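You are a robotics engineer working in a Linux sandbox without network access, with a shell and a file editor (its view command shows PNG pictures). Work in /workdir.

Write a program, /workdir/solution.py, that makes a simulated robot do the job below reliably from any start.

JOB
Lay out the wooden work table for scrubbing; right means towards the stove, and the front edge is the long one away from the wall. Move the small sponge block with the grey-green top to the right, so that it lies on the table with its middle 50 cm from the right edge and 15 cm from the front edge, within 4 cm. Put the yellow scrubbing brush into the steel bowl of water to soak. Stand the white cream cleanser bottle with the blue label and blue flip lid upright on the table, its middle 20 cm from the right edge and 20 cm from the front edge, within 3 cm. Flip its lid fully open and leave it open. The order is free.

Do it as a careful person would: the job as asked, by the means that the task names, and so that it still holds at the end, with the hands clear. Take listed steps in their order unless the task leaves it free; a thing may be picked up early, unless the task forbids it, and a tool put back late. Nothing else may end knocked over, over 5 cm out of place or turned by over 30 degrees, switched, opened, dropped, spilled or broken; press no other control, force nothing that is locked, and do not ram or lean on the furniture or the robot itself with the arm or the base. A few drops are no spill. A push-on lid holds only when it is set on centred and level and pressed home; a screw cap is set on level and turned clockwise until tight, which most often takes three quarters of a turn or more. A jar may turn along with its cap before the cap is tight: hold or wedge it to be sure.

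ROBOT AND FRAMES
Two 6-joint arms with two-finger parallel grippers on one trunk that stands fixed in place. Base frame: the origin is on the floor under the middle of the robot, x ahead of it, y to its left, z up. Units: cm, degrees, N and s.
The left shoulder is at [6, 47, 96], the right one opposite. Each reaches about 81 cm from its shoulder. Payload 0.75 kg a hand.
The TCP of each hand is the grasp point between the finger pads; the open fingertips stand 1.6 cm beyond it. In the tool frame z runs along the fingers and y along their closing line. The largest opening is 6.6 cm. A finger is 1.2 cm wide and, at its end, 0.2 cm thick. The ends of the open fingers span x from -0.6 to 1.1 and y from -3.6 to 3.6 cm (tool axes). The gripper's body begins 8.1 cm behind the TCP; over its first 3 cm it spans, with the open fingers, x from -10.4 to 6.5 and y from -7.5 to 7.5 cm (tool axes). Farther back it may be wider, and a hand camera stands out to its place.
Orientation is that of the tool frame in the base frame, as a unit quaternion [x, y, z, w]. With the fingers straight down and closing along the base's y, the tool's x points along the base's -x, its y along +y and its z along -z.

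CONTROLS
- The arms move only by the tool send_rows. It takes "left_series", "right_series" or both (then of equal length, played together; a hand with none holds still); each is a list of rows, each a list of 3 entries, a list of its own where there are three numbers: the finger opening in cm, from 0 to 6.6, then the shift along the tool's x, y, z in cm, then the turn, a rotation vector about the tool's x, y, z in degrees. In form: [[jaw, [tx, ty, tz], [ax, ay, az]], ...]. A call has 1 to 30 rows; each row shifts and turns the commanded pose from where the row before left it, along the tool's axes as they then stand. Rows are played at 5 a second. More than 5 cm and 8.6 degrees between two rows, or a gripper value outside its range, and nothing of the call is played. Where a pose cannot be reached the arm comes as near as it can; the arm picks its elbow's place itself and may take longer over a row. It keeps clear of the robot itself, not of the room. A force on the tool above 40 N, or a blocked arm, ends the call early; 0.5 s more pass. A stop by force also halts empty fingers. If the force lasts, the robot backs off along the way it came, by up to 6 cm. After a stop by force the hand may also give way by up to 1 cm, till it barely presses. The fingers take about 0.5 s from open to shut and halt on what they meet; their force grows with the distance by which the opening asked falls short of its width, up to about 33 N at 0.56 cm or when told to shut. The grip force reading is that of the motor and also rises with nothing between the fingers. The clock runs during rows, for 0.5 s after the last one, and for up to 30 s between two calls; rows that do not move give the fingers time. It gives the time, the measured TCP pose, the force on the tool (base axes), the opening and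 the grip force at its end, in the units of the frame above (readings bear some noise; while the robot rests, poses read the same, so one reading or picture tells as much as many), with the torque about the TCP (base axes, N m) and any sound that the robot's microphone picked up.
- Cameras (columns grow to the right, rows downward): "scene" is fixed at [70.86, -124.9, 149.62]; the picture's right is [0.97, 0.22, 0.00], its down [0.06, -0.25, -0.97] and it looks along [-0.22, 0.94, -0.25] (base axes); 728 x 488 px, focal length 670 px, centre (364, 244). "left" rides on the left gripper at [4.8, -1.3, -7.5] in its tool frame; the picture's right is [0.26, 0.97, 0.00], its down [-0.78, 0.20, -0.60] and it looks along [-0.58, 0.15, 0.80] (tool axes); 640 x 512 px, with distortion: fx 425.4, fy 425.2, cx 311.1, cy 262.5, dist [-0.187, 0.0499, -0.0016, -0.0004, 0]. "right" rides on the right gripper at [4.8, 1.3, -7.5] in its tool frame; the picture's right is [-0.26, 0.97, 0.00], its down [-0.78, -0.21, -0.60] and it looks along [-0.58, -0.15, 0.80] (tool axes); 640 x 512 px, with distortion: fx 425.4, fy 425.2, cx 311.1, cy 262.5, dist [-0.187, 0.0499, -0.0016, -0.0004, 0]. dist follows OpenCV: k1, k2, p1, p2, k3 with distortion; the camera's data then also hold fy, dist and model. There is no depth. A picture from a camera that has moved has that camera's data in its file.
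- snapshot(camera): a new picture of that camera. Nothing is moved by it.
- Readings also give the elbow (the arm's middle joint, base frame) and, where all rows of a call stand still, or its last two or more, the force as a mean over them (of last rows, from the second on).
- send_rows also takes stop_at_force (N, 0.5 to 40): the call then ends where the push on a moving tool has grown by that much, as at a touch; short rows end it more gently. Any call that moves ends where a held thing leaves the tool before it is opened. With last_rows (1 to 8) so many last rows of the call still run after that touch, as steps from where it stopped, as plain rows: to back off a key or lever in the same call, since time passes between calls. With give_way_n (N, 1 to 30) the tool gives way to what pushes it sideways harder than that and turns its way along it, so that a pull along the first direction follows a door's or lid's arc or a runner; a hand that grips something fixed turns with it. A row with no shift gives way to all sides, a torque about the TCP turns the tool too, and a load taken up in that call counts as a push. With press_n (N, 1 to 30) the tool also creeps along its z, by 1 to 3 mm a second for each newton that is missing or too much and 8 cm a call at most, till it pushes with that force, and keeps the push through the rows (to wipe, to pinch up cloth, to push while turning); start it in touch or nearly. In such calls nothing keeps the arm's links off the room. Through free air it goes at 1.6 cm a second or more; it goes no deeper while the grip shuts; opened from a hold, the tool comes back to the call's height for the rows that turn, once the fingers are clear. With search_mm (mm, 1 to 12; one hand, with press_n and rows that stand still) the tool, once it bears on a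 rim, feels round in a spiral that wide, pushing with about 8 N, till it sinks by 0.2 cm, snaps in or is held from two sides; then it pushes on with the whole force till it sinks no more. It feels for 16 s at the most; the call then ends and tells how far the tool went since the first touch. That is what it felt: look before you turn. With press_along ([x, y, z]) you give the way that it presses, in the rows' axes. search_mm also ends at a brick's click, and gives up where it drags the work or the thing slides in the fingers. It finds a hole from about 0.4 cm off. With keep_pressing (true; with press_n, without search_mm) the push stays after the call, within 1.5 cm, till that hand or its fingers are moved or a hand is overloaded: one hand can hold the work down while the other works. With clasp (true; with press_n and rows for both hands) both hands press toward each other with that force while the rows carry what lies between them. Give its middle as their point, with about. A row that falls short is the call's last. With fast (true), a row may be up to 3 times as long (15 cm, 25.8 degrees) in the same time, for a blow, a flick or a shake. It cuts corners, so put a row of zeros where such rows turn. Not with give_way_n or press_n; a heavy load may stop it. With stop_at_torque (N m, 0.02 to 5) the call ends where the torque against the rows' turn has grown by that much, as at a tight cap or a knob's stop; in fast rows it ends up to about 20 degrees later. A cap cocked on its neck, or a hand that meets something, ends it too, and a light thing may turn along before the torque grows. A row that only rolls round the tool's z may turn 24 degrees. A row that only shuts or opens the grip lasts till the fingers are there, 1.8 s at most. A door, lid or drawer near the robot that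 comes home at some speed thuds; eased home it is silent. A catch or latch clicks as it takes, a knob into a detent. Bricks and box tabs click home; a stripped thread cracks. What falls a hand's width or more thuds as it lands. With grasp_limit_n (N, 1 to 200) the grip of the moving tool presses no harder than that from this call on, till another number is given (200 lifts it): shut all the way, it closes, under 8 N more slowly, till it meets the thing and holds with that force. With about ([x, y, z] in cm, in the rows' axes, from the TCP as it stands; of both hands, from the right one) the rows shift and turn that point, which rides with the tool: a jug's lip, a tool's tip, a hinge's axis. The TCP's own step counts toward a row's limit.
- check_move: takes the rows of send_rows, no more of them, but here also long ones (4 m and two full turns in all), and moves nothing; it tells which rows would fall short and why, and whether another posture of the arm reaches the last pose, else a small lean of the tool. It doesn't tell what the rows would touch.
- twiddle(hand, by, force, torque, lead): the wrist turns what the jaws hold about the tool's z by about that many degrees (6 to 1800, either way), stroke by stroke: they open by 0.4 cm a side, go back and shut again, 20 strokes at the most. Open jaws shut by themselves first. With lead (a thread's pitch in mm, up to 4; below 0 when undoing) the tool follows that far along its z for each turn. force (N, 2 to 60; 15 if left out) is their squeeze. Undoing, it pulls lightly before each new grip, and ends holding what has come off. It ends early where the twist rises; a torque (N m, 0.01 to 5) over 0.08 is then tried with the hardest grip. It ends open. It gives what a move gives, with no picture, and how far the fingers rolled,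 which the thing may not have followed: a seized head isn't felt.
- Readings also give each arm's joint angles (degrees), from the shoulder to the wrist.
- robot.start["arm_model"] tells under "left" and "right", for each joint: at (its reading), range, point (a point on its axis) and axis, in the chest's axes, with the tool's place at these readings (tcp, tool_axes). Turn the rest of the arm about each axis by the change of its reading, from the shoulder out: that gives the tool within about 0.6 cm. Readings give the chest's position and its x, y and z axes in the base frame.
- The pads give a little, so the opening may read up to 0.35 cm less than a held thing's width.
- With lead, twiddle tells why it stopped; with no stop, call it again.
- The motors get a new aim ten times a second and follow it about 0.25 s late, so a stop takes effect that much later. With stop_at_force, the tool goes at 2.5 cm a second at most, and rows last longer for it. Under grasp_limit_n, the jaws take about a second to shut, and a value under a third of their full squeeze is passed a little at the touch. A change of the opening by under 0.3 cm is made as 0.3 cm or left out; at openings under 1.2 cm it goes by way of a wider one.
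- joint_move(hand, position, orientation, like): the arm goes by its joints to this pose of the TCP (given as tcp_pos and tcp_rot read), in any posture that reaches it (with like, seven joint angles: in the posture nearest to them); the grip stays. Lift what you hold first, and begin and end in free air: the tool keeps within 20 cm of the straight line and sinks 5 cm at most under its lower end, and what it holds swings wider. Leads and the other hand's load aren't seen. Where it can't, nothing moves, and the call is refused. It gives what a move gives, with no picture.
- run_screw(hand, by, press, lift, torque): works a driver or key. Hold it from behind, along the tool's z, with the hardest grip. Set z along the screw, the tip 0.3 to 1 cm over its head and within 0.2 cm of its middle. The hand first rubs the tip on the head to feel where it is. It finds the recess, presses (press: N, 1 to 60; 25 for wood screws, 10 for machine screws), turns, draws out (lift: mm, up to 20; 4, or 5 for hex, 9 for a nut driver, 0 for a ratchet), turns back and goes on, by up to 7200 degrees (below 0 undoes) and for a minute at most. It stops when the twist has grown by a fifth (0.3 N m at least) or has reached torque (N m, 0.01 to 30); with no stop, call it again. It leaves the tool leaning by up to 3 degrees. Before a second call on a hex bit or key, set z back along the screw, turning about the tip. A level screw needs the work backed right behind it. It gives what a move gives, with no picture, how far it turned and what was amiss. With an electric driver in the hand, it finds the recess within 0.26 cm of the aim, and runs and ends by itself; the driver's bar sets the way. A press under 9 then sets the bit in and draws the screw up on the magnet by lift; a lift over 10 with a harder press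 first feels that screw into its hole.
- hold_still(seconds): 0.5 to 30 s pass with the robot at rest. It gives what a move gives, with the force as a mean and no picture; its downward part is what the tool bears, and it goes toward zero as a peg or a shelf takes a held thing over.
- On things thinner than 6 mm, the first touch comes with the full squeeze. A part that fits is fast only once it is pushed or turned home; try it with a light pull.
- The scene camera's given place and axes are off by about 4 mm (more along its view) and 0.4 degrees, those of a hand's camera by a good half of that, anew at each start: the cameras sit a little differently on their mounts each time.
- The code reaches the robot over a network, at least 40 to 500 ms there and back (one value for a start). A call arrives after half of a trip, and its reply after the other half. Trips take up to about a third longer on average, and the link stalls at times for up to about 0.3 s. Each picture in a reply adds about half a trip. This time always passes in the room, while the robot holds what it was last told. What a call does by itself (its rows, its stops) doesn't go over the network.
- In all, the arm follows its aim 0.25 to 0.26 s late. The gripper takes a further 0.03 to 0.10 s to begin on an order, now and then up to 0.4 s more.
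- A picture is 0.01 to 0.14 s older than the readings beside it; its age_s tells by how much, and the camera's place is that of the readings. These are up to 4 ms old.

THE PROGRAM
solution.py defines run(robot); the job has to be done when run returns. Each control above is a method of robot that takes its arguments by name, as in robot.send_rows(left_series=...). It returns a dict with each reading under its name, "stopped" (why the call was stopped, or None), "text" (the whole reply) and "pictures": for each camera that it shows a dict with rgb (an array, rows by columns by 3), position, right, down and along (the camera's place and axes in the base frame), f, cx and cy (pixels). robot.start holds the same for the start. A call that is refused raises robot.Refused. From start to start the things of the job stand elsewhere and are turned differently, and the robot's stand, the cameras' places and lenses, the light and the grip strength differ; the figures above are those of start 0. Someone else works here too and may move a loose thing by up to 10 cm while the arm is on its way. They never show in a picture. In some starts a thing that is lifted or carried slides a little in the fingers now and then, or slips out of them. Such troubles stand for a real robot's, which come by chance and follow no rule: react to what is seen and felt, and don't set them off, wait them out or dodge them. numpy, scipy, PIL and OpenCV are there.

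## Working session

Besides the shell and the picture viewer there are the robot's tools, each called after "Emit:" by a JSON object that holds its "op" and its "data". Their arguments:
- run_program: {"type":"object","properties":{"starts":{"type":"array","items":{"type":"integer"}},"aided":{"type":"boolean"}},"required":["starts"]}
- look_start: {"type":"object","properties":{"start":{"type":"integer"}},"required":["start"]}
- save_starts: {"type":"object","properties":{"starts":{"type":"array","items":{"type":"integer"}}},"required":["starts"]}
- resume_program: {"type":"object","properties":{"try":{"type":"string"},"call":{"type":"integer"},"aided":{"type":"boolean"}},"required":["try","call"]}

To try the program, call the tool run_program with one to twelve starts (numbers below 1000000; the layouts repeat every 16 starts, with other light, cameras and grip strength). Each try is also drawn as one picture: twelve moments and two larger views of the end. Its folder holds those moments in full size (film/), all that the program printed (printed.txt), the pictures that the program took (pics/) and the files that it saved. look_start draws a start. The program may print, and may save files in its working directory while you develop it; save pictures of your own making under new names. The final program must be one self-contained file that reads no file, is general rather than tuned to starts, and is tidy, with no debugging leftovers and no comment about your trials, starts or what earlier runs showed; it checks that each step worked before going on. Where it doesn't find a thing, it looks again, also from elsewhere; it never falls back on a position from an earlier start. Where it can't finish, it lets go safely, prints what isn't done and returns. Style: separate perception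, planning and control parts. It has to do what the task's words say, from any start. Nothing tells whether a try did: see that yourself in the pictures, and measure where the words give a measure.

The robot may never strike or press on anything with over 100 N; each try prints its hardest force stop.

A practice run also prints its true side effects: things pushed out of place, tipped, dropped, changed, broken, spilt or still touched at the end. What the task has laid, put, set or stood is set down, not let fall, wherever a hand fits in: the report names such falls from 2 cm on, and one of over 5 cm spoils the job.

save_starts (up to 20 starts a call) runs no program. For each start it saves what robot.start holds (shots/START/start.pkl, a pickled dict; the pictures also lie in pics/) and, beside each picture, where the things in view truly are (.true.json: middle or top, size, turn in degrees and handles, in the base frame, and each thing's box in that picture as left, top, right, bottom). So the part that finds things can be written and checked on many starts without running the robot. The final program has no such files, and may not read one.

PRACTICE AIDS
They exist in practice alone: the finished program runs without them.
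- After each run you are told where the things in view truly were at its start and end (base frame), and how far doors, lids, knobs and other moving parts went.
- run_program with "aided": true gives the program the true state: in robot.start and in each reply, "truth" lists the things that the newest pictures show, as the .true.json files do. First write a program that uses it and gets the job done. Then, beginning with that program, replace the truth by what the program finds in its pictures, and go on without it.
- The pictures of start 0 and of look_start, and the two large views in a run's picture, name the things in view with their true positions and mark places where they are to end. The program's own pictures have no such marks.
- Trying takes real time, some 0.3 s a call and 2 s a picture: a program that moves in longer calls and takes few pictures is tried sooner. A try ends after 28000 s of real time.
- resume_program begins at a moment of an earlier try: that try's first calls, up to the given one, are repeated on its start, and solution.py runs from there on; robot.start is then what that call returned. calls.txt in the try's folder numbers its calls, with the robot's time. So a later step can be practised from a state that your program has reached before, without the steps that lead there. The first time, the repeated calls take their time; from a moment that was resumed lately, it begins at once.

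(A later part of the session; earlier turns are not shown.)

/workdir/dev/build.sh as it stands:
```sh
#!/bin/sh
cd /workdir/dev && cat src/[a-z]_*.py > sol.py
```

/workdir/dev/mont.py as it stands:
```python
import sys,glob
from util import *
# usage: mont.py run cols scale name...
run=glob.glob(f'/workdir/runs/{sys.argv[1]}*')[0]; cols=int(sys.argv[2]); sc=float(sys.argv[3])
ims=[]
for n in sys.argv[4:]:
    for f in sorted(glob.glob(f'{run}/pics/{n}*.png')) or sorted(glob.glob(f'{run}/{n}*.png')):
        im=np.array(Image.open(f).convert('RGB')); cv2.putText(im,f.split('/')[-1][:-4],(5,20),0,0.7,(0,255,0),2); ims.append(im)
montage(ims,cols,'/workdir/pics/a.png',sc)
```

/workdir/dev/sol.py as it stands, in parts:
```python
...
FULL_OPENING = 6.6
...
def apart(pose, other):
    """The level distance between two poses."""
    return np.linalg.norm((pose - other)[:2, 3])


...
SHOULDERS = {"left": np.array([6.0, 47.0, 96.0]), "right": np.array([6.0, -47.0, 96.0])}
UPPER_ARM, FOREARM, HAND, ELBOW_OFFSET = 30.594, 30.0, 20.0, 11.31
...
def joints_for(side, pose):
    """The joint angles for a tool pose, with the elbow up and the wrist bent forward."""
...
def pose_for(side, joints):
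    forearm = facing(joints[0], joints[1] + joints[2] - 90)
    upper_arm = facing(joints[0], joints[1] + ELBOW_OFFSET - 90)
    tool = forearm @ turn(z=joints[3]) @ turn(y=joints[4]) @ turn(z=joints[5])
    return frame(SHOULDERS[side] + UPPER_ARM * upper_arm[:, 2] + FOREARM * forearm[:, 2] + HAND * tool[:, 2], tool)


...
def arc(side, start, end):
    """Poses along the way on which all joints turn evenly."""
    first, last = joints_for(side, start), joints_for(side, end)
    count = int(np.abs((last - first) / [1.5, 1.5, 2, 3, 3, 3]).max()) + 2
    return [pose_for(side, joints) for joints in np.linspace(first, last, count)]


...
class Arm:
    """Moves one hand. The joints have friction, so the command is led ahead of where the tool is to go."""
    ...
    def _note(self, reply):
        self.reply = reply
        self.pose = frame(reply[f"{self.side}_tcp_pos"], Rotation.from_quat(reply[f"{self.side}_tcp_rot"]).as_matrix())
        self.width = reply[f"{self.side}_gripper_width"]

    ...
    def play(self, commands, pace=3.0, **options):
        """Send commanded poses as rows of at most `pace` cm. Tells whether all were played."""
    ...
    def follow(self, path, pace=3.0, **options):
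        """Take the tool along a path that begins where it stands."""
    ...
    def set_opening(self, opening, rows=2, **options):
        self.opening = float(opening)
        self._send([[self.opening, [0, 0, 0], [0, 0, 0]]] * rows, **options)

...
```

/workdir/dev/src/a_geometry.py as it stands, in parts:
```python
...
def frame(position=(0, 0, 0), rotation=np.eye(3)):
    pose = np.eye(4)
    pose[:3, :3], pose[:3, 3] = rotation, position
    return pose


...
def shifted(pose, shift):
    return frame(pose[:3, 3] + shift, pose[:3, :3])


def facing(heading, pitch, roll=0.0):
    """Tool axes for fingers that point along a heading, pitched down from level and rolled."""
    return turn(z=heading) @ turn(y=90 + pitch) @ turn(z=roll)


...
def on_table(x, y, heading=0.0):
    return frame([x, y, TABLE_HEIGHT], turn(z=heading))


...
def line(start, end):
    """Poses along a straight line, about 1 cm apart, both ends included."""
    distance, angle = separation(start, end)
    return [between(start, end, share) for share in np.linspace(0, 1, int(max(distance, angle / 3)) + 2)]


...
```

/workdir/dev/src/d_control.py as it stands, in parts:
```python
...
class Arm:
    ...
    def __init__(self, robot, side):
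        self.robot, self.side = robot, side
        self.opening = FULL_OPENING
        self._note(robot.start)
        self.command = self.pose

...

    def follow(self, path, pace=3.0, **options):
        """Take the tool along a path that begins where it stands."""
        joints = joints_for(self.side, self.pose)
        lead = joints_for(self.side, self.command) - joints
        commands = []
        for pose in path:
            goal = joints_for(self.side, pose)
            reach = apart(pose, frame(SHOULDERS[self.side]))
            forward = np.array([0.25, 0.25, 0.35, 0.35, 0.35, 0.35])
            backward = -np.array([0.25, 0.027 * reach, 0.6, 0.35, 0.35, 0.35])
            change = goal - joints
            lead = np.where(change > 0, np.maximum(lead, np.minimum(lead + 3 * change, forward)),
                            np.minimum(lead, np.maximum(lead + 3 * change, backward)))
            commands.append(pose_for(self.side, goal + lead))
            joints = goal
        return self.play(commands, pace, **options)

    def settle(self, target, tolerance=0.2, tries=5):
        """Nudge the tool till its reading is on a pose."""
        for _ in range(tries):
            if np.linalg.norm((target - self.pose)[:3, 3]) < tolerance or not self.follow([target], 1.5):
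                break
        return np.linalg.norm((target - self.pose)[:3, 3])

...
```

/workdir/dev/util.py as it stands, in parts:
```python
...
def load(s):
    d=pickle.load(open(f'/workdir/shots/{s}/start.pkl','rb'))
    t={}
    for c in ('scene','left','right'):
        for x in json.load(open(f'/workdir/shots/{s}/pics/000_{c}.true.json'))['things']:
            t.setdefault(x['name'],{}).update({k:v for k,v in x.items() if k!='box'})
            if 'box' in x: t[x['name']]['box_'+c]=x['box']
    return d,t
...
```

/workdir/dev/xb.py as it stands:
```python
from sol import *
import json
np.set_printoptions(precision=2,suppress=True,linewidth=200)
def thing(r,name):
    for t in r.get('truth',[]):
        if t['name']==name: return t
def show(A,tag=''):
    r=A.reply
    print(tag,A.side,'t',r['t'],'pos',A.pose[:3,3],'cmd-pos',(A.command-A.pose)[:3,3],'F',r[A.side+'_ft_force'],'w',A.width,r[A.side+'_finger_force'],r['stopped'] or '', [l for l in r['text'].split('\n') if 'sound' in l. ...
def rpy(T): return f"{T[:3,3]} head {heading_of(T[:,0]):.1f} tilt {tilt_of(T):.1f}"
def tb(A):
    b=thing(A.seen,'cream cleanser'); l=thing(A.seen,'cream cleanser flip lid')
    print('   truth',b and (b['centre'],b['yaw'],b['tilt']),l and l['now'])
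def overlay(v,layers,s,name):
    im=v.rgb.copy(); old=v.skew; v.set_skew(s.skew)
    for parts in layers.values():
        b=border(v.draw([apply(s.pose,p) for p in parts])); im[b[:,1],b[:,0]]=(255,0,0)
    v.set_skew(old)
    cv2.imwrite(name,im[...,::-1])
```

```bash
cd /workdir/dev; python3 mont.py 005_start0 3 0.7 o1 o2 o3 o4 o5 05*scene; cat ../runs/005_start0/calls.txt | cut -c1-150 | head -60; python3 - <<'E'
import json
L=json.load(open('/workdir/runs/005_start0/log.json'))
print(type(L), L.keys() if isinstance(L,dict) else L[1])
E
```

```text
1 4.0 s send_rows
2 5.9 s send_rows
3 6.8 s send_rows
4 7.7 s send_rows
5 8.6 s send_rows
6 9.5 s send_rows
7 10.3 s send_rows
8 10.5 s snapshot
9 12.7 s send_rows
10 13.6 s send_rows
11 14.5 s send_rows
12 15.3 s send_rows
13 16.2 s send_rows
14 16.4 s snapshot
15 18.7 s send_rows
16 19.8 s send_rows
17 20.7 s send_rows
18 21.5 s send_rows
19 22.4 s send_rows
20 22.6 s snapshot
21 24.7 s send_rows
22 24.9 s snapshot
23 26.2 s send_rows
24 27.1 s send_rows
25 28.2 s send_rows
26 29.1 s send_rows
27 29.9 s send_rows
28 30.1 s snapshot
29 31.2 s send_rows
30 31.4 s snapshot
31 35.8 s send_rows
32 36.8 s send_rows
33 37.0 s snapshot
34 41.3 s send_rows
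35 42.9 s send_rows
36 43.1 s snapshot
37 44.8 s send_rows
38 45.9 s send_rows
39 46.8 s send_rows
40 47.7 s send_rows
41 48.6 s send_rows
42 49.5 s send_rows
43 49.9 s snapshot
44 51.9 s send_rows
45 53.0 s send_rows
46 54.0 s send_rows
47 54.9 s send_rows
48 55.8 s send_rows
49 56.7 s send_rows
50 56.8 s snapshot
51 57.4 s snapshotTraceback (most recent call last):
  File "<stdin>", line 2, in <module>
FileNotFoundError: [Errno 2] No such file or directory: '/workdir/runs/005_start0/log.json'
```

View /workdir/pics/a.png

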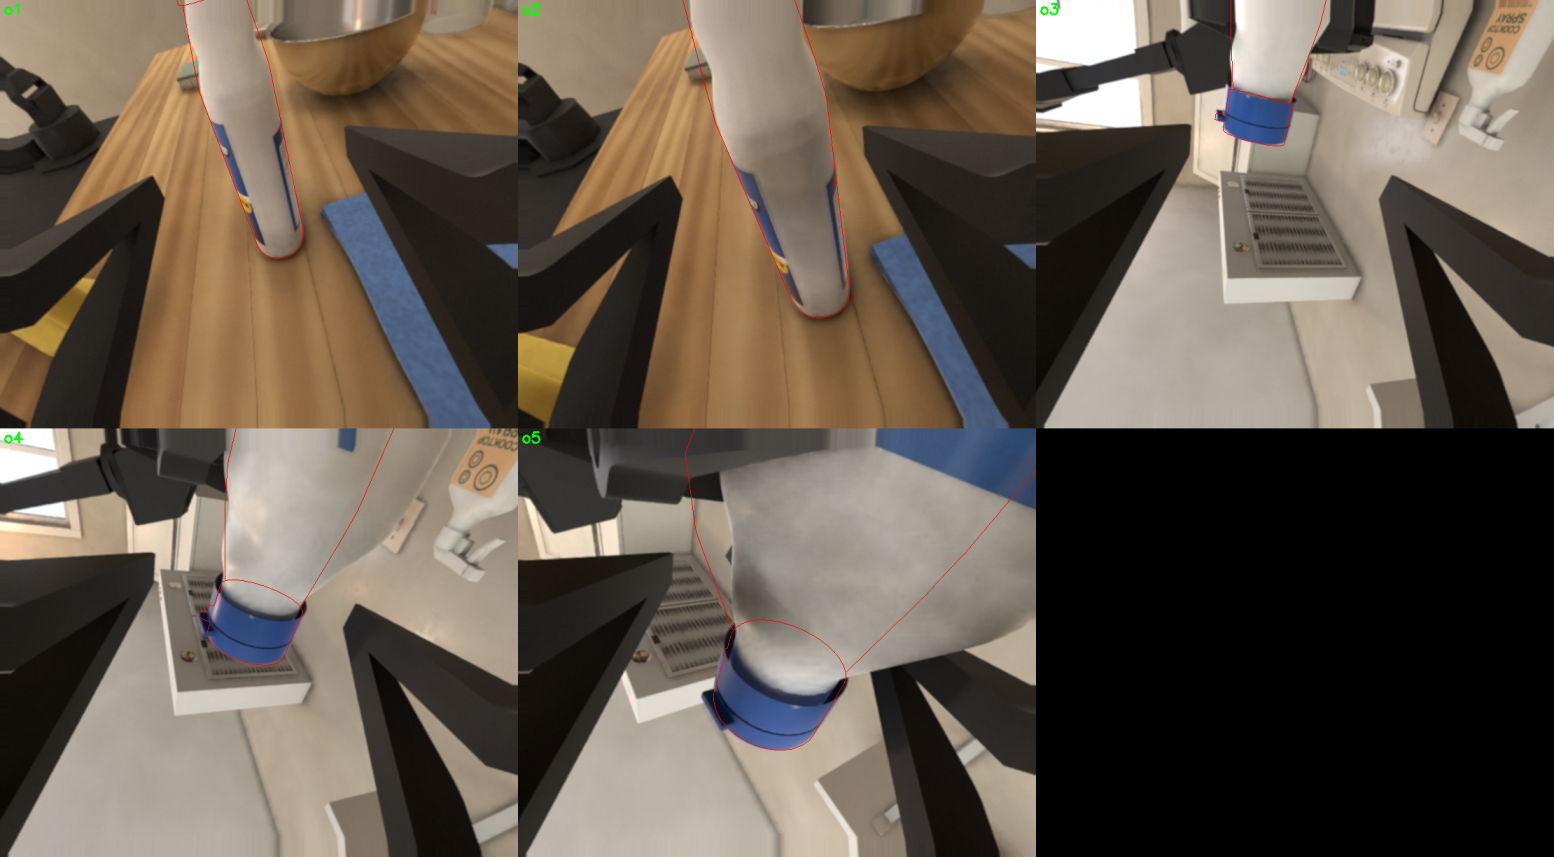

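```bash
cd /workdir/dev; cat > ../solution.py <<'E'
import sys; sys.path.insert(0,'/workdir/dev')
from xb import *
def rep(A,tag):
    q=joints_for(A.side,A.pose); qc=joints_for(A.side,A.command); F=np.array(A.reply[A.side+'_ft_force']); a=np.radians(q[0])
    print(f"{tag:6s} t{A.reply['t']:5.1f} q {q[1]:5.1f} {q[2]:5.1f} lead",(qc-q).round(1),f"Fr {F[0]*np.cos(a)+F[1]*np.sin(a):4.0f} Fz {F[2]:4.0f}",'STOP' if A.reply['stopped'] else '')
def run(robot):
    R,L=Arm(robot,'right'),Arm(robot,'left')
    def P(r,z=108): return frame([6+r*np.cos(np.radians(-10)),47+r*np.sin(np.radians(-10)),z],facing(-10,45,0))
    L.play(arc('left',L.command,P(50)),3); rep(L,'50')
    for r,pace in ((60,2),(64,2),(67,1),(68.3,.5),(67,.5),(64,1),(60,2),(68.3,2),(55,2),(68.3,3.5),(50,3.5)):
        L.play(line(L.command,P(r)),pace); rep(L,f'{r}')
    L.play(line(L.command,P(66)),2); rep(L,'66')
    L.play(line(L.command,P(66,112)),2); rep(L,'up')
    for k in (1,2,5,10): L._note(robot.hold_still(seconds=k)); rep(L,'hold')
    L.play(line(L.command,P(66,106)),2); rep(L,'down')
    for k in (1,2,5,10): L._note(robot.hold_still(seconds=k)); rep(L,'hold')
    print(L.reply['text'])
    b=thing(robot.start,'cream cleanser'); O=on_table(52.7,-1.2,0)
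    G=frame([0,0,12.5],facing(90,10,180))
    pre=O@G@frame([0,0,-13])
    R.follow(arc('right',R.pose,shifted(pre,[0,0,10])),4)
    R.follow(line(R.pose,pre),2); rep(R,'pre')
    R.follow(line(R.pose,O@G),1.5); rep(R,'at')
    R.set_opening(0,3,grasp_limit_n=25); rep(R,'grip')
    c=R.command
    for z in (2,4,6,8):
        R.play(line(R.command,shifted(c,[0,0,z])),1); rep(R,f'up{z}'); print(R.pose[2,3])
    c=R.command
    for d,pace in ((-1,.3),(-2,.3),(-4,.5),(-8,.5),(0,.5),(-8,1),(0,1),(-8,2)):
        R.play(line(R.command,shifted(c,[d*.87,d*.5,0])),pace); rep(R,f'r{d}'); print(R.pose[2,3])
E
```

```text
(no output)
```

Emit:
{"op": "run_program", "data": {"starts": [0], "aided": true}}

```text
start 0: the program ran to its end; ended at 102 s after 39 calls; force stops 6, the hardest at 40 N; side effects: cream is still touched; picture: runs/006_start0/film.png
truly, at the start (base frame, cm): white scrub sponge middle [41.0, 48.5, 91.4]; work table top [61.0, 23.5, 90.0], turned -90.0 degrees; scrubbing brush middle [33.3, -7.9, 94.2], turned -24.0 degrees; steel mixing bowl middle [68.0, 26.4, 95.0], turned 91.0 degrees; cream cleanser middle [53.6, -1.7, 100.3], turned -90.0 degrees; cream cleanser flip lid middle [53.6, -1.7, 111.0], turned to -0.0 degrees (shut 0.0, open 150.0)
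truly, at the end (base frame, cm): white scrub sponge middle [41.0, 48.5, 91.4]; work table top [61.0, 23.5, 90.0], turned -90.0 degrees; scrubbing brush middle [33.3, -7.9, 94.2], turned -24.0 degrees; steel mixing bowl middle [68.0, 26.4, 95.0], turned 91.0 degrees; cream cleanser middle [52.7, -2.0, 103.3], turned -91.0 degrees; cream cleanser flip lid middle [53.1, -2.4, 114.0], turned to -0.0 degrees (shut 0.0, open 150.0); measuring jug middle [90.0, 36.0, 97.2], turned -70.0 degrees; scouring pad middle [67.0, 53.5, 90.5]; blue microfiber cloth middle [67.7, -15.9, 90.6], its own corners [[61.2, -33.3, 90.3], [62.5, -33.2, 91.0], [58.1, -1.3, 90.9], [57.9, -1.2, 90.3]], 52% lying open; spoon rest middle [65.3, 70.0, 91.1], turned 0.0 degrees; kitchen cleaner spray bottle trigger middle [92.5, -3.4, 112.5], turned to -0.0 degrees (shut 0.0, open 20.0); kitchen cleaner spray bottle middle [93.0, -7.0, 103.5], turned -82.0 degrees; trivet middle [86.0, 72.0, 90.9], turned -85.0 degrees; cooktop spray bottle middle [82.4, -30.4, 102.2], turned -84.0 degrees
truly, parts that move: cream cleanser flip lid turns from 0 (shut) to 150 (open) degrees: -0 at the start, -0 to -0 on the way, -0 at the end; kitchen cleaner spray bottle trigger turns from 0 (shut) to 20 (open) degrees: -0 at the start, -0 to -0 on the way, -0 at the end
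  27.0 lead [ 0.1 -0.6  0.6 -0.4 -0.6  0.1] Fr   -5 Fz    0 
down   t 46.3 q  37.1  49.7 lead [ 0.1 -2.4  0.1 -0.4 -0.4  0.1] Fr   34 Fz    6 
hold   t 48.0 q  37.1  49.7 lead [ 0.1 -2.4  0.1 -0.4 -0.4  0.1] Fr   31 Fz    6 
hold   t 50.6 q  36.9  49.9 lead [ 0.1 -2.3 -0.  -0.2 -0.3  0. ] Fr   27 Fz    3 
hold   t 56.3 q  36.8  49.9 lead [ 0.1 -2.1 -0.1 -0.2 -0.2  0. ] Fr   16 Fz    1 
hold   t 67.0 q  36.5  49.9 lead [ 0.  -1.8 -0.1 -0.2 -0.2  0. ] Fr   12 Fz   -1 
t: 67.0
left_tcp_pos: [71.21, 35.52, 103.76]
left_tcp_rot: [0.082, 0.927, -0.03, 0.364]
left_ft_force: [11.5, -1.7, -0.8]
left_mean force: [13.68, -2.44, 0.64]
left_moment: [0.05, 0.07, 0.03]
left_gripper_width: 6.6
left_finger_force: 0.0
left_joint angles: [10.1, 36.7, 0.0, 49.7, -0.3, 50.8, 0.0]
left_elbow: [28.3, 43.0, 116.51]
right_tcp_pos: [30.01, -47.08, 115.8]
right_tcp_rot: [0.001, 1.0, 0.0, -0.005]
right_ft_force: [0.5, 0.2, 0.1]
right_mean force: [-0.09, 0.05, -0.15]
right_moment: [-0.04, -0.02, 0.0]
right_gripper_width: 6.6
right_finger_force: 0.0
right_joint angles: [-0.2, -19.2, 0.0, 90.8, 0.0, 109.1, -0.1]
right_elbow: [1.7, -47.02, 126.3]
chest position: [-0.0, -0.01, 96.01]
chest axes: [[1.0, 0.0, 0.0], [0.0, 1.0, 0.0], [0.0, 0.0, 1.0]]
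pre    t 73.0 q  30.9  79.6 lead [-0.2  0.2  0.6  0.7 -0.2 -0.6] Fr    4 Fz    6 
at     t 75.5 q  42.3  63.5 lead [ 0.   0.3 -0.6  0.5  0.1 -0.3] Fr  -25 Fz   -1 
grip   t 77.4 q  42.5  63.1 lead [ 0.   0.1 -0.3  0.6  0.2 -0.6] Fr  -15 Fz    1 
up2    t 78.7 q  42.6  61.9 lead [ 0.  -1.2 -0.8  1.4  0.4 -0.4] Fr  -27 Fz   -8 
102.31
up4    t 80.0 q  42.5  59.9 lead [-0.  -2.1 -1.   1.5  0.7 -0.4] Fr  -18 Fz  -12 
103.14
up6    t 81.3 q  42.5  57.6 lead [-0.  -2.7 -1.3  1.2  0.6  0.1] Fr   -9 Fz  -13 
104.25
up8    t 82.7 q  42.5  54.3 lead [-0.  -3.1 -1.   1.3  0.5 -0.2] Fr  -10 Fz  -15 
105.97
r-1    t 84.0 q  42.6  56.2 lead [0. 0. 0. 0. 0. 0.] Fr  -32 Fz   -9 STOP
104.38
r-2    t 86.8 q  42.5  58.3 lead [0. 0. 0. 0. 0. 0.] Fr    1 Fz   -2 STOP
103.13
r-4    t 89.2 q  40.3  64.0 lead [0. 0. 0. 0. 0. 0.] Fr   -9 Fz   -1 STOP
102.41
r-8    t 92.5 q  33.9  75.2 lead [0. 0. 0. 0. 0. 0.] Fr  -18 Fz   -4 STOP
102.43
r0     t 97.0 q  39.6  54.2 lead [ 0.2 -0.3 -0.9  0.5  0.3  0. ] Fr  -32 Fz  -11 
109.47
r-8    t 98.4 q  39.7  61.8 lead [0. 0. 0. 0. 0. 0.] Fr  -29 Fz   -8 STOP
104.53
r0     t100.5 q  39.8  52.3 lead [ 0.2 -0.4  1.   0.8 -0.2 -1. ] Fr  -32 Fz  -12 
110.51
r-8    t101.7 q  39.6  60.9 lead [0. 0. 0. 0. 0. 0.] Fr  -28 Fz   -8 STOP
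105.24
```

```bash
cd /workdir; head -20 runs/006_start0/printed.txt; python3 - <<'E'
import json
L=json.load(open('/workdir/runs/004_start0/log.json'))
print(type(L), L.keys() if isinstance(L,dict) else L[:2])
E
```

```text
50     t  2.6 q  -0.4  96.8 lead [-0.4  0.6  0.4  0.2 -1.1 -0.5] Fr    2 Fz    7 
60     t  4.5 q  19.7  70.8 lead [-0.   0.2 -0.6 -0.3  0.   0. ] Fr  -21 Fz   -8 
64     t  6.0 q  29.5  55.3 lead [-0.   0.1 -0.6 -0.2 -0.  -0. ] Fr  -26 Fz   -9 
67     t  7.5 q  39.7  37.4 lead [ 0.  -0.5  0.5 -0.4 -0.5  0.1] Fr  -32 Fz  -12 
68.3   t  8.7 q  46.9  23.8 lead [-0.  -1.   1.6 -0.2 -1.  -0.2] Fr  -19 Fz   -6 
67     t 10.1 q  41.9  38.6 lead [ 0.1 -2.7 -0.7 -0.3 -0.4 -0.1] Fr    9 Fz   -4 
64     t 11.7 q  32.0  54.2 lead [ 0.  -2.4  0.5 -0.3 -0.6 -0.1] Fr   33 Fz    7 
60     t 13.0 q  22.1  70.0 lead [ 0.1 -2.1  0.1 -0.4 -0.1  0.1] Fr   25 Fz    5 
68.3   t 14.7 q  45.5  27.3 lead [ 0.1  0.5 -1.9 -0.3  0.3 -0.1] Fr  -29 Fz  -10 
55     t 16.8 q  11.8  84.3 lead [ 0.1 -2.1  0.6 -0.3 -0.5  0.1] Fr   20 Fz    6 
68.3   t 18.2 q  45.1  27.6 lead [ 0.1  0.8 -2.2 -0.4  0.4  0.1] Fr  -28 Fz  -10 
50     t 20.1 q   2.2  96.5 lead [ 0.1 -2.   0.6 -0.5 -0.4  0.3] Fr   17 Fz    5 
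66     t 22.7 q  35.3  45.5 lead [ 0.1  0.2 -1.  -0.5  0.2  0.2] Fr  -29 Fz  -10 
up     t 24.1 q  40.1  28.2 lead [ 0.1  0.3 -0.6 -0.3  0.2  0. ] Fr  -30 Fz  -14 
hold   t 25.8 q  40.5  27.4 lead [ 0.1 -0.   0.2 -0.3 -0.2  0. ] Fr   -8 Fz   -1 
hold   t 28.4 q  40.6  27.4 lead [ 0.1 -0.1  0.2 -0.3 -0.2  0.1] Fr   -9 Fz   -1 
hold   t 34.1 q  40.5  27.7 lead [ 0.1 -0.  -0.1 -0.3 -0.   0.1] Fr   -9 Fz   -2 
hold   t 44.8 q  41.0  27.0 lead [ 0.1 -0.6  0.6 -0.4 -0.6  0.1] Fr   -5 Fz    0 
down   t 46.3 q  37.1  49.7 lead [ 0.1 -2.4  0.1 -0.4 -0.4  0.1] Fr   34 Fz    6 
hold   t 48.0 q  37.1  49.7 lead [ 0.1 -2.4  0.1 -0.4 -0.4  0.1] Fr   31 Fz    6 
<class 'list'> [{'side': 'right', 'q0': [-0.02370627674654532, -19.358974174654968, 90.88366590609454, -0.121212456367671, 108.81899566845574, -0.06246283470993353], 'q1': [40.81508387488159, -4.846190506113972, 63.51313246018876, 3.1805546814635168e-15, 121.33305804592518, -4.184916125118413], 'qm': [41.28997955836741, -4.903446673021028, 63.802880559988765, -0.46395239559359547, 121.35747295547642, -3.5113049179411453]}, {'side': 'right', 'q0': [40.815083874881594, -4.846190506113972, 63.51313246018876, -6.7586786981099735e-15, 121.33305804592518, -4.1849161251184], 'q1': [37.99787520480322, -14.675566582822023, 74.82942316309692, 0.0019228774461756758, 64.8461434506507, 164.99796394762546], 'qm': [38.55227906701024, -13.42844903383567, 74.36155868825504, -0.7446094304411418, 65.57760196743982, 164.87195731425592]}]
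```

```bash
cd /workdir/dev; python3 - <<'E'
from sol import *
import json,glob
np.set_printoptions(precision=2,suppress=True,linewidth=200)
D=[]
for f in sorted(glob.glob('../runs/004_*/log.json')):
    s=int(f.split('start')[1].split('/')[0])
    for e in json.load(open(f)):
        q0,q1,qm=map(np.array,(e['q0'],e['q1'],e['qm'])); T=pose_for(e['side'],q1)
        D.append(np.r_[s,e['side']=='left',q1-q0,q1-qm,q1,apart(T,frame(SHOULDERS[e['side']]))])
D=np.array(D)
for j in range(6):
    for sg in (1,-1):
        m=D[:,2+j]*sg>4
        if m.sum()<3: continue
        l=D[m,8+j]
        print(j+1,sg,m.sum(),'mean %.2f sd %.2f'%(l.mean(),l.std()),np.percentile(l,[5,95]))
m=D[:,3]<-3
for q in np.unique(D[m][:,14:21].round(0),axis=0):
    k=m&(np.abs(D[:,14:21]-q).max(1)<1); print(q,D[k,9].round(1))
E
```

```text
1 1 60 mean 0.22 sd 0.30 [-0.27  0.59]
1 -1 36 mean -0.23 sd 0.36 [-0.89  0.17]
2 1 60 mean 0.36 sd 0.20 [0.05 0.64]
2 -1 48 mean -1.17 sd 0.32 [-1.6  -0.52]
3 1 96 mean 0.42 sd 0.23 [0.06 0.76]
3 -1 60 mean -0.55 sd 0.28 [-0.99 -0.1 ]
4 -1 12 mean -0.42 sd 0.14 [-0.62 -0.22]
5 1 84 mean 0.28 sd 0.19 [-0.03  0.54]
5 -1 60 mean -0.48 sd 0.20 [-0.75 -0.16]
6 1 48 mean 0.28 sd 0.24 [-0.1   0.65]
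6 -1 46 mean -0.26 sd 0.30 [-0.67  0.13]
[ -24.  -13.   73.   -1.   65. -164.   42.] [-1.6 -1.4 -1.3 -1.1 -1.2 -1.2 -1.5 -1.4 -1.3 -1.3 -1.2 -1.5]
[-16. -11.  90.  -3.  66.   4.  41.] [-1.5 -1.6 -1.3 -1.1 -1.4 -1.4 -1.1 -1.3 -1.6 -1.3 -1.3 -1.5]
[  -3.  -27.   85.    2.   82. -168.   30.] [-0.9 -0.5 -0.6 -0.7 -0.5 -0.9 -0.5 -0.6 -1.3 -0.7 -0.5 -0.8]
[ 38. -15.  75.   0.  65. 165.  41.] [-1.2 -1.4 -1.3 -1.2 -1.1 -1.3 -1.4 -1.3 -1.1 -1.1 -1.6 -1.5]
```

```bash
cd /workdir/dev; python3 - <<'E'
p='/workdir/dev/src/d_control.py'; s=open(p).read()
old=s[s.index('    def follow('):s.index('    def settle(')]
new='''    def _leads(self, pose):
        """How far each joint trails its command when it turns forward and when it turns back."""
        shoulder = frame(SHOULDERS[self.side])
        burden = 0.044 * apart(pose @ frame([0, 0, -HAND]), shoulder) + 0.003 * self.load * apart(pose, shoulder)
        return (np.array([0.2, 0.25, 0.4 - 0.05 * self.load, 0.3, 0.2, 0.25]),
                -np.array([0.2, burden, 0.55 + 0.08 * self.load, 0.3, 0.4, 0.25]))

    def follow(self, path, pace=3.0, **options):
        """Take the tool along a path that begins where it stands."""
        joints = joints_for(self.side, self.pose)
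        lead = joints_for(self.side, self.command) - joints
        commands = []
        for pose in path:
            goal = joints_for(self.side, pose)
            change, (forward, backward) = goal - joints, self._leads(pose)
            lead = np.where(change > 0, np.maximum(lead, np.minimum(lead + 8 * change, forward)),
                            np.minimum(lead, np.maximum(lead + 8 * change, backward)))
            commands.append(pose_for(self.side, goal + lead))
            joints = goal
        return self.play(commands, pace, **options)

'''
s=s.replace(old,new).replace("        self.opening = FULL_OPENING\n","        self.opening = FULL_OPENING\n        self.load = 0.0  # the weight that the hand bears, in N\n")
open(p,'w').write(s)
E
./build.sh; cat >> xb.py <<'E'
def rep(A,tag,T=None):
    q=joints_for(A.side,A.pose); qc=joints_for(A.side,A.command); F=np.array(A.reply[A.side+'_ft_force']); a=np.radians(q[0])
    print(f"{tag:6s} t{A.reply['t']:5.1f} q {q[1]:5.1f} {q[2]:5.1f} lead",(qc-q).round(1),f"Fr {F[0]*np.cos(a)+F[1]*np.sin(a):4.0f} Fz {F[2]:4.0f}",'' if T is None else (A.pose-T)[:3,3].round(1),'STOP' if A.reply['stopped'] else '')
E
cat > ../solution.py <<'E'
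import sys; sys.path.insert(0,'/workdir/dev')
from xb import *
def run(robot):
    R,L=Arm(robot,'right'),Arm(robot,'left')
    b=thing(robot.start,'cream cleanser'); O=on_table(b['centre'][0]-0.6,b['centre'][1]+0.3,0)
    G=frame([0,0,12.5],facing(90,10,180))
    pre=O@G@frame([0,0,-11])
    R.follow(arc('right',R.pose,shifted(pre,[0,0,10])),4)
    R.follow(line(R.pose,pre),2); rep(R,'pre',pre)
    for i in range(3): R.follow([pre],1.5); rep(R,'s',pre)
    R.follow(line(R.pose,O@G),1.5); rep(R,'at',O@G)
    R.set_opening(0,3,grasp_limit_n=25); R.load=6
    A=shifted(O@G,[0,0,2.5]); B=shifted(on_table(47,-12,0)@G,[0,0,2.5])
    R.follow(line(R.pose,A),1); rep(R,'lift',A)
    for i in range(2): R.follow([A],1.5); rep(R,'s',A)
    for pace,h in ((1,0),(2,0),(3,0),(1,-12),(2,-12),(1,25),(2,25)):
        A=shifted(on_table(*O[:2,3],min(h,0))@G,[0,0,2.5]); B=shifted(on_table(47,-12,h)@G,[0,0,2.5])
        R.follow(line(R.pose,A),2); rep(R,'out',A)
        for k in range(4):
            ok=R.follow(line(R.pose,B),pace); rep(R,f'{pace},{h}',B)
            if ok: break
E
```

```text
(no output)
```

Emit:
{"op": "run_program", "data": {"starts": [0,13], "aided": true}}

```text
start 0: the program ran to its end; ended at 78 s after 42 calls; force stops 23, the hardest at 40 N; side effects: cream is still touched; picture: runs/007_start0/film.png
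truly, at the start (base frame, cm): white scrub sponge middle [41.0, 48.5, 91.4]; work table top [61.0, 23.5, 90.0], turned -90.0 degrees; scrubbing brush middle [33.3, -7.9, 94.2], turned -24.0 degrees; steel mixing bowl middle [68.0, 26.4, 95.0], turned 91.0 degrees; cream cleanser middle [53.6, -1.7, 100.3], turned -90.0 degrees; cream cleanser flip lid middle [53.6, -1.7, 111.0], turned to -0.0 degrees (shut 0.0, open 150.0)
truly, at the end (base frame, cm): white scrub sponge middle [41.0, 48.5, 91.4]; work table top [61.0, 23.5, 90.0], turned -90.0 degrees; scrubbing brush middle [33.3, -7.9, 94.2], turned -24.0 degrees; steel mixing bowl middle [68.0, 26.4, 95.0], turned 91.0 degrees; cream cleanser middle [50.4, -7.3, 100.3], turned -76.0 degrees; cream cleanser flip lid middle [50.2, -7.3, 111.1], turned to -0.0 degrees (shut 0.0, open 150.0); blue microfiber cloth middle [67.7, -15.9, 90.6], its own corners [[61.2, -33.3, 90.3], [62.5, -33.2, 91.0], [58.1, -1.3, 90.9], [57.9, -1.2, 90.3]], 52% lying open; cooktop spray bottle middle [82.4, -30.4, 102.2], turned -84.0 degrees; kitchen cleaner spray bottle middle [93.0, -7.0, 103.5], turned -82.0 degrees; kitchen cleaner spray bottle trigger middle [92.5, -3.4, 112.5], turned to -0.0 degrees (shut 0.0, open 20.0)
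truly, parts that move: cream cleanser flip lid turns from 0 (shut) to 150 (open) degrees: -0 at the start, -0 to -0 on the way, -0 at the end; kitchen cleaner spray bottle trigger turns from 0 (shut) to 20 (open) degrees: -0 at the start, -0 to -0 on the way, -0 at the end
lead [-0.1 -1.4  1.2  1.3 -0.2 -0.9] Fr  -29 Fz   -8 [ 0.3  0.5 -0.8] 
2,0    t 32.4 q  42.0  63.1 lead [0. 0. 0. 0. 0. 0.] Fr  -27 Fz   -4 [ 5.9 10.1 -2.6] STOP
2,0    t 34.0 q  36.9  72.2 lead [0. 0. 0. 0. 0. 0.] Fr  -24 Fz   -2 [ 4.6  7.6 -2.6] STOP
2,0    t 35.9 q  30.1  84.3 lead [0. 0. 0. 0. 0. 0.] Fr  -20 Fz   -3 [ 2.4  3.8 -2.6] STOP
2,0    t 37.4 q  22.2  93.1 lead [-0.6 -3.3  1.   0.9  0.7 -0.5] Fr   24 Fz  -10 [0.1 0.4 0.1] 
out    t 39.5 q  42.3  59.3 lead [-0.1 -0.8  0.2  0.8  0.2 -0.5] Fr  -30 Fz   -9 [ 0.2  0.3 -0.7] 
3,0    t 40.7 q  41.2  64.6 lead [0. 0. 0. 0. 0. 0.] Fr  -25 Fz   -3 [ 5.8  9.7 -2.6] STOP
3,0    t 42.3 q  34.3  77.1 lead [0. 0. 0. 0. 0. 0.] Fr  -23 Fz   -3 [ 3.7  6.3 -2.6] STOP
3,0    t 43.9 q  21.9  93.7 lead [-0.5 -3.1  0.4  0.2  0.5  0. ] Fr   23 Fz  -10 [0.  0.2 0.2] 
out    t 46.1 q  34.8  72.7 lead [-0.1 -0.6 -0.2  0.5  0.  -0.2] Fr  -27 Fz   -8 [ 0.1  0.3 -0.5] 
1,-12  t 47.9 q  34.6  76.2 lead [0. 0. 0. 0. 0. 0.] Fr  -25 Fz   -3 [ 5.8  9.9 -2.5] STOP
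1,-12  t 50.4 q  27.5  88.2 lead [0. 0. 0. 0. 0. 0.] Fr  -22 Fz   -2 [ 3.6  6.1 -2.5] STOP
1,-12  t 53.3 q  16.1 103.0 lead [-0.3 -3.3  0.6  0.4  0.2  0. ] Fr   22 Fz  -10 [0.1 0.2 0.1] 
out    t 55.6 q  35.0  72.6 lead [ 0.2 -0.8 -0.   0.5 -0.4 -0.1] Fr  -26 Fz   -7 [ 0.2  0.2 -0.6] 
2,-12  t 56.9 q  34.2  76.6 lead [0. 0. 0. 0. 0. 0.] Fr  -21 Fz   -2 [ 5.8  9.5 -2.5] STOP
2,-12  t 59.1 q  23.3  95.5 lead [0. 0. 0. 0. 0. 0.] Fr  -19 Fz   -2 [ 2.1  3.6 -2.5] STOP
2,-12  t 60.6 q  16.4 102.7 lead [-0.4 -3.4  0.9  0.4  0.8 -0.3] Fr   22 Fz  -11 [ 0.3  0.2 -0. ] 
out    t 62.8 q  42.5  59.1 lead [-0.1 -0.9  0.4  0.6  0.5 -0.6] Fr  -29 Fz   -8 [ 0.   0.4 -0.6] 
1,25   t 64.6 q  42.6  60.4 lead [0. 0. 0. 0. 0. 0.] Fr   -5 Fz   -2 [ 5.4  9.3 -1.9] STOP
1,25   t 66.4 q  42.5  61.5 lead [0. 0. 0. 0. 0. 0.] Fr   -1 Fz    0 [ 5.   8.3 -2.6] STOP
1,25   t 68.4 q  42.0  62.5 lead [0. 0. 0. 0. 0. 0.] Fr   -8 Fz   -1 [ 4.5  7.4 -2.7] STOP
1,25   t 70.5 q  41.4  63.2 lead [0. 0. 0. 0. 0. 0.] Fr  -19 Fz   -1 [ 3.7  5.8 -2.7] STOP
out    t 72.2 q  41.5  60.2 lead [-0.1 -1.5 -0.7  0.9  0.   1.2] Fr  -17 Fz  -11 [-0.   0.3 -0.2] 
2,25   t 73.5 q  41.3  63.2 lead [0. 0. 0. 0. 0. 0.] Fr  -28 Fz   -7 [ 5.1  9.5 -2.2] STOP
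2,25   t 74.9 q  41.4  63.8 lead [0. 0. 0. 0. 0. 0.] Fr  -13 Fz   -2 [ 4.6  8.3 -2.6] STOP
2,25   t 76.5 q  40.9  64.4 lead [0. 0. 0. 0. 0. 0.] Fr  -15 Fz   -0 [ 3.7  6.9 -2.6] STOP
2,25   t 78.1 q  40.5  65.3 lead [0. 0. 0. 0. 0. 0.] Fr  -16 Fz   -2 [ 2.8  5.1 -2.7] STOP

start 13: the program ran to its end; ended at 71 s after 38 calls; force stops 19, the hardest at 40 N; side effects: cream is still touched; picture: runs/007_start13/film.png
truly, at the start (base frame, cm): white scrub sponge middle [41.0, 48.5, 91.4]; scrubbing brush middle [38.7, -14.8, 94.2], turned 36.0 degrees; steel mixing bowl middle [64.8, 23.1, 95.0], turned 128.0 degrees; cream cleanser middle [53.6, -0.1, 100.3], turned -90.0 degrees; cream cleanser flip lid middle [53.6, -0.1, 111.0], turned to -0.0 degrees (shut 0.0, open 150.0)
truly, at the end (base frame, cm): white scrub sponge middle [41.0, 48.5, 91.4]; scrubbing brush middle [38.7, -14.8, 94.2], turned 36.0 degrees; steel mixing bowl middle [64.8, 23.1, 95.0], turned 128.0 degrees; cream cleanser middle [49.6, -7.2, 100.8], turned -70.0 degrees; cream cleanser flip lid middle [50.1, -10.5, 111.0], turned to -0.0 degrees (shut 0.0, open 150.0); blue microfiber cloth middle [67.7, -15.9, 90.6], its own corners [[61.2, -33.3, 90.3], [62.5, -33.2, 91.0], [58.1, -1.3, 90.9], [57.9, -1.2, 90.3]], 52% lying open; cooktop spray trigger middle [81.9, -26.2, 111.1], turned to -0.0 degrees (shut 0.0, open 24.0); cooktop spray bottle middle [82.4, -30.4, 102.2], turned -84.0 degrees; kitchen cleaner spray bottle middle [93.0, -7.0, 103.5], turned -82.0 degrees; kitchen cleaner spray bottle trigger middle [92.5, -3.4, 112.5], turned to -0.0 degrees (shut 0.0, open 20.0)
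truly, parts that move: cream cleanser flip lid turns from 0 (shut) to 150 (open) degrees: -0 at the start, -0 to -0 on the way, -0 at the end; cooktop spray trigger turns from 0 (shut) to 24 (open) degrees: -0 at the start, -0 to -0 on the way, -0 at the end; kitchen cleaner spray bottle trigger turns from 0 (shut) to 20 (open) degrees: -0 at the start, -0 to -0 on the way, -0 at the end
 0. 0. 0. 0. 0.] Fr  -24 Fz   -3 [ 4.9 10.  -2.2] STOP
1,0    t 23.7 q  30.3  83.0 lead [0. 0. 0. 0. 0. 0.] Fr  -19 Fz   -2 [ 2.3  4.6 -2.2] STOP
1,0    t 26.2 q  22.0  92.8 lead [-0.6 -3.2  1.3  1.4  0.7 -1.1] Fr   23 Fz  -10 [0.1 0.3 0.2] 
out    t 28.3 q  44.7  55.0 lead [ 0.2 -1.2  0.8  1.4 -0.4 -1. ] Fr  -27 Fz   -8 [ 0.4  0.1 -0.9] 
2,0    t 29.5 q  43.4  59.7 lead [0. 0. 0. 0. 0. 0.] Fr  -24 Fz   -3 [ 6.  11.4 -2.2] STOP
2,0    t 31.5 q  31.3  81.4 lead [0. 0. 0. 0. 0. 0.] Fr  -18 Fz   -1 [ 2.6  5.4 -2.2] STOP
2,0    t 33.1 q  21.5  93.5 lead [-0.5 -2.7  0.5  0.6  1.  -0.8] Fr   21 Fz   -9 [0.  0.2 0.5] 
out    t 35.3 q  43.8  56.6 lead [-0.2 -0.3 -0.7  0.8  0.4 -0.2] Fr  -27 Fz   -7 [ 0.   0.3 -0.8] 
3,0    t 36.4 q  42.8  60.8 lead [0. 0. 0. 0. 0. 0.] Fr  -25 Fz   -3 [ 5.6 11.7 -2.2] STOP
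3,0    t 38.1 q  30.9  82.5 lead [0. 0. 0. 0. 0. 0.] Fr  -18 Fz   -1 [ 2.4  5.2 -2.2] STOP
3,0    t 39.2 q  21.7  93.2 lead [-0.4 -2.9  0.9  0.7  0.6 -0.9] Fr   19 Fz  -10 [0.1 0.2 0.5] 
out    t 41.4 q  36.6  69.8 lead [ 0.1 -0.6 -0.3  1.  -0.1 -0.6] Fr  -24 Fz   -6 [ 0.2  0.2 -0.8] 
1,-12  t 43.0 q  35.8  73.5 lead [0. 0. 0. 0. 0. 0.] Fr  -21 Fz   -2 [ 5.8 11.4 -2.2] STOP
1,-12  t 47.0 q  15.1 103.4 lead [-0.4 -2.5  0.2  0.   0.9 -0. ] Fr   20 Fz  -10 [-0.   0.1  0.8] 
out    t 49.2 q  36.5  69.7 lead [ 0.  -0.5 -0.2  0.4  0.2  0.3] Fr  -23 Fz   -7 [ 0.2  0.2 -0.4] 
2,-12  t 50.5 q  35.8  73.6 lead [0. 0. 0. 0. 0. 0.] Fr  -21 Fz   -2 [ 5.8 11.4 -2.3] STOP
2,-12  t 52.9 q  15.2 103.5 lead [-0.3 -2.6  0.1 -0.   0.3  0.1] Fr   20 Fz  -10 [-0.1  0.   0.7] 
out    t 55.1 q  44.0  56.5 lead [ 0.  -0.5 -0.6  0.1  0.7  0.4] Fr  -27 Fz   -7 [ 0.1  0.2 -0.7] 
1,25   t 56.8 q  44.1  58.0 lead [0. 0. 0. 0. 0. 0.] Fr  -14 Fz   -4 [ 5.6 11.1 -2.1] STOP
1,25   t 58.6 q  43.3  59.8 lead [0. 0. 0. 0. 0. 0.] Fr   -0 Fz    2 [ 4.8 10.  -2.2] STOP
1,25   t 60.8 q  41.5  62.8 lead [0. 0. 0. 0. 0. 0.] Fr   -7 Fz   -1 [ 3.5  7.2 -2.2] STOP
1,25   t 63.1 q  40.5  64.7 lead [0. 0. 0. 0. 0. 0.] Fr  -17 Fz   -2 [ 2.2  4.5 -2.1] STOP
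out    t 64.8 q  44.1  56.2 lead [ 0.2 -0.6 -0.3  0.7 -0.2  0.6] Fr  -28 Fz   -6 [ 0.3  0.1 -0.7] 
2,25   t 66.1 q  44.1  58.4 lead [0. 0. 0. 0. 0. 0.] Fr  -23 Fz   -6 [ 5.9 10.8 -2.2] STOP
2,25   t 67.4 q  43.0  60.1 lead [0. 0. 0. 0. 0. 0.] Fr  -25 Fz   -3 [ 5.2  9.6 -2.2] STOP
2,25   t 69.0 q  42.1  62.1 lead [0. 0. 0. 0. 0. 0.] Fr   -5 Fz    1 [ 4.   7.5 -2.2] STOP
2,25   t 70.5 q  40.9  63.9 lead [0. 0. 0. 0. 0. 0.] Fr  -23 Fz   -3 [ 2.8  4.9 -2.1] STOP
```

```bash
cd /workdir/dev; cat > ../solution.py <<'E'
import sys; sys.path.insert(0,'/workdir/dev')
from xb import *
def run(robot):
    R,L=Arm(robot,'right'),Arm(robot,'left')
    b=thing(robot.start,'cream cleanser'); O=on_table(b['centre'][0]-0.6,b['centre'][1]+0.3,0)
    G=frame([0,0,12.5],facing(90,10,180))
    pre=O@G@frame([0,0,-11])
    R.follow(arc('right',R.pose,shifted(pre,[0,0,10])),4)
    R.follow(line(R.pose,pre),2)
    R.follow(line(R.pose,O@G),1.5); rep(R,'at',O@G)
    R.set_opening(0,3); R.load=6
    A=shifted(O@G,[0,0,6]); B=shifted(on_table(47,-12,0)@G,[0,0,6])
    R.follow(line(R.pose,A),1); rep(R,'lift',A)
    for k in range(2):
        r=robot.joint_move(hand='right',position=B[:3,3].tolist(),orientation=Rotation.from_matrix(B[:3,:3]).as_quat().tolist()); R._note(r); R.command=R.pose if r['stopped'] else B; rep(R,'jm',B); print(r['stopped'])
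        R.follow(line(R.pose,A),2); rep(R,'out',A)
    for kw in (dict(give_way_n=30),dict(fast=True),dict(stop_at_force=40),dict(stop_at_torque=5)):
        R.follow(line(R.pose,B),1.5,**kw); rep(R,list(kw)[0],B); print(R.reply['stopped'])
        R.follow(line(R.pose,shifted(R.pose,[0,0,A[2,3]-R.pose[2,3]])),2)
        R.follow(line(R.pose,A),2); rep(R,'out',A)
E
```

```text
(no output)
```

Emit:
{"op": "run_program", "data": {"starts": [0], "aided": true}}

```text
start 0: the program ran to its end; ended at 36 s after 21 calls; force stops 11, the hardest at 40 N; side effects: cream is still touched; cream does not stay where it was left; picture: runs/008_start0/film.png
truly, at the start (base frame, cm): white scrub sponge middle [41.0, 48.5, 91.4]; work table top [61.0, 23.5, 90.0], turned -90.0 degrees; scrubbing brush middle [33.3, -7.9, 94.2], turned -24.0 degrees; steel mixing bowl middle [68.0, 26.4, 95.0], turned 91.0 degrees; cream cleanser middle [53.6, -1.7, 100.3], turned -90.0 degrees; cream cleanser flip lid middle [53.6, -1.7, 111.0], turned to -0.0 degrees (shut 0.0, open 150.0)
truly, at the end (base frame, cm): white scrub sponge middle [41.0, 48.5, 91.4]; work table top [61.0, 23.5, 90.0], turned -90.0 degrees; scrubbing brush middle [33.3, -7.9, 94.2], turned -24.0 degrees; steel mixing bowl middle [68.0, 26.4, 95.0], turned 91.0 degrees; cream cleanser middle [54.4, -3.1, 105.5], turned -89.0 degrees; cream cleanser flip lid middle [54.9, -1.6, 116.1], turned to -0.0 degrees (shut 0.0, open 150.0); blue microfiber cloth middle [67.7, -15.9, 90.6], its own corners [[61.2, -33.3, 90.3], [62.5, -33.2, 91.0], [58.1, -1.3, 90.9], [57.9, -1.2, 90.3]], 52% lying open; kitchen cleaner spray bottle trigger middle [92.5, -3.4, 112.5], turned to -0.0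 degrees (shut 0.0, open 20.0); kitchen cleaner spray bottle middle [93.0, -7.0, 103.5], turned -82.0 degrees; cooktop spray bottle middle [82.4, -30.4, 102.2], turned -84.0 degrees
truly, parts that move: cream cleanser flip lid turns from 0 (shut) to 150 (open) degrees: -0 at the start, -0 to -0 on the way, -0 at the end; kitchen cleaner spray bottle trigger turns from 0 (shut) to 20 (open) degrees: -0 at the start, -0 to -0 on the way, -0 at the end
at     t  8.4 q  42.7  63.0 lead [ 0.1  0.3 -0.7  0.7 -0.2 -0. ] Fr  -25 Fz    0 [-0.1 -0.  -0.4] 
lift   t 13.3 q  42.7  56.5 lead [-0.2 -6.4 -1.3  1.2  0.5  0.4] Fr   23 Fz  -24 [ 0.5  0.2 -3.8] 
jm     t 14.3 q  42.6  57.9 lead [0. 0. 0. 0. 0. 0.] Fr  -28 Fz   -8 [ 6.4 10.3 -4.8] STOP
stopped (right hand): the force on the tool passed its limit at 40 N (the readings are from after the stop); the commanded pose is now the measured one
out    t 16.0 q  42.7  54.7 lead [ 0.  -6.4  0.5  1.2  0.3 -0.3] Fr   30 Fz  -23 [ 0.8  0.5 -2.3] 
jm     t 17.0 q  42.8  55.6 lead [0. 0. 0. 0. 0. 0.] Fr  -31 Fz  -10 [ 6.7 10.9 -3.1] STOP
stopped (right hand): the force on the tool passed its limit at 40 N (the readings are from after the stop); the commanded pose is now the measured one
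out    t 18.6 q  42.7  55.8 lead [0. 0. 0. 0. 0. 0.] Fr    5 Fz    0 [ 0.6  0.2 -3.2] STOP
give_way_n t 20.1 q  42.7  59.1 lead [0. 0. 0. 0. 0. 0.] Fr  -29 Fz   -8 [ 6.5 10.1 -5.7] STOP
stopped in row 4 (right hand): the force on the tool passed its limit at 40 N (the readings are from after the stop); the commanded pose is now the measured one
out    t 23.0 q  42.7  52.0 lead [0. 0. 0. 0. 0. 0.] Fr  -34 Fz  -11 [ 0.8 -0.2 -2.4] STOP
fast   t 24.4 q  42.7  54.9 lead [0. 0. 0. 0. 0. 0.] Fr  -26 Fz   -9 [ 6.8  9.7 -4.4] STOP
stopped in row 4 (right hand): the force on the tool passed its limit at 40 N (the readings are from after the stop); the commanded pose is now the measured one
out    t 27.2 q  42.7  48.5 lead [0. 0. 0. 0. 0. 0.] Fr  -34 Fz  -12 [ 0.9 -0.6 -1.4] STOP
stop_at_force t 29.1 q  42.7  51.2 lead [0. 0. 0. 0. 0. 0.] Fr   -8 Fz   -4 [ 7.   9.5 -3.1] STOP
stopped in row 3 (right hand): the force on the tool passed its limit at 40 N (the readings are from after the stop); the commanded pose is now the measured one
out    t 31.5 q  42.7  48.3 lead [0. 0. 0. 0. 0. 0.] Fr  -33 Fz  -11 [ 1.  -0.7 -1.6] STOP
stop_at_torque t 32.9 q  42.7  51.6 lead [0. 0. 0. 0. 0. 0.] Fr  -25 Fz   -9 [ 7.1  9.1 -3.8] STOP
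stopped in row 4 (right hand): the force on the tool passed its limit at 40 N (the readings are from after the stop); the commanded pose is now the measured one
out    t 35.5 q  42.8  47.3 lead [0. 0. 0. 0. 0. 0.] Fr  -30 Fz  -13 [ 1.1 -1.1 -1.2] STOP
```

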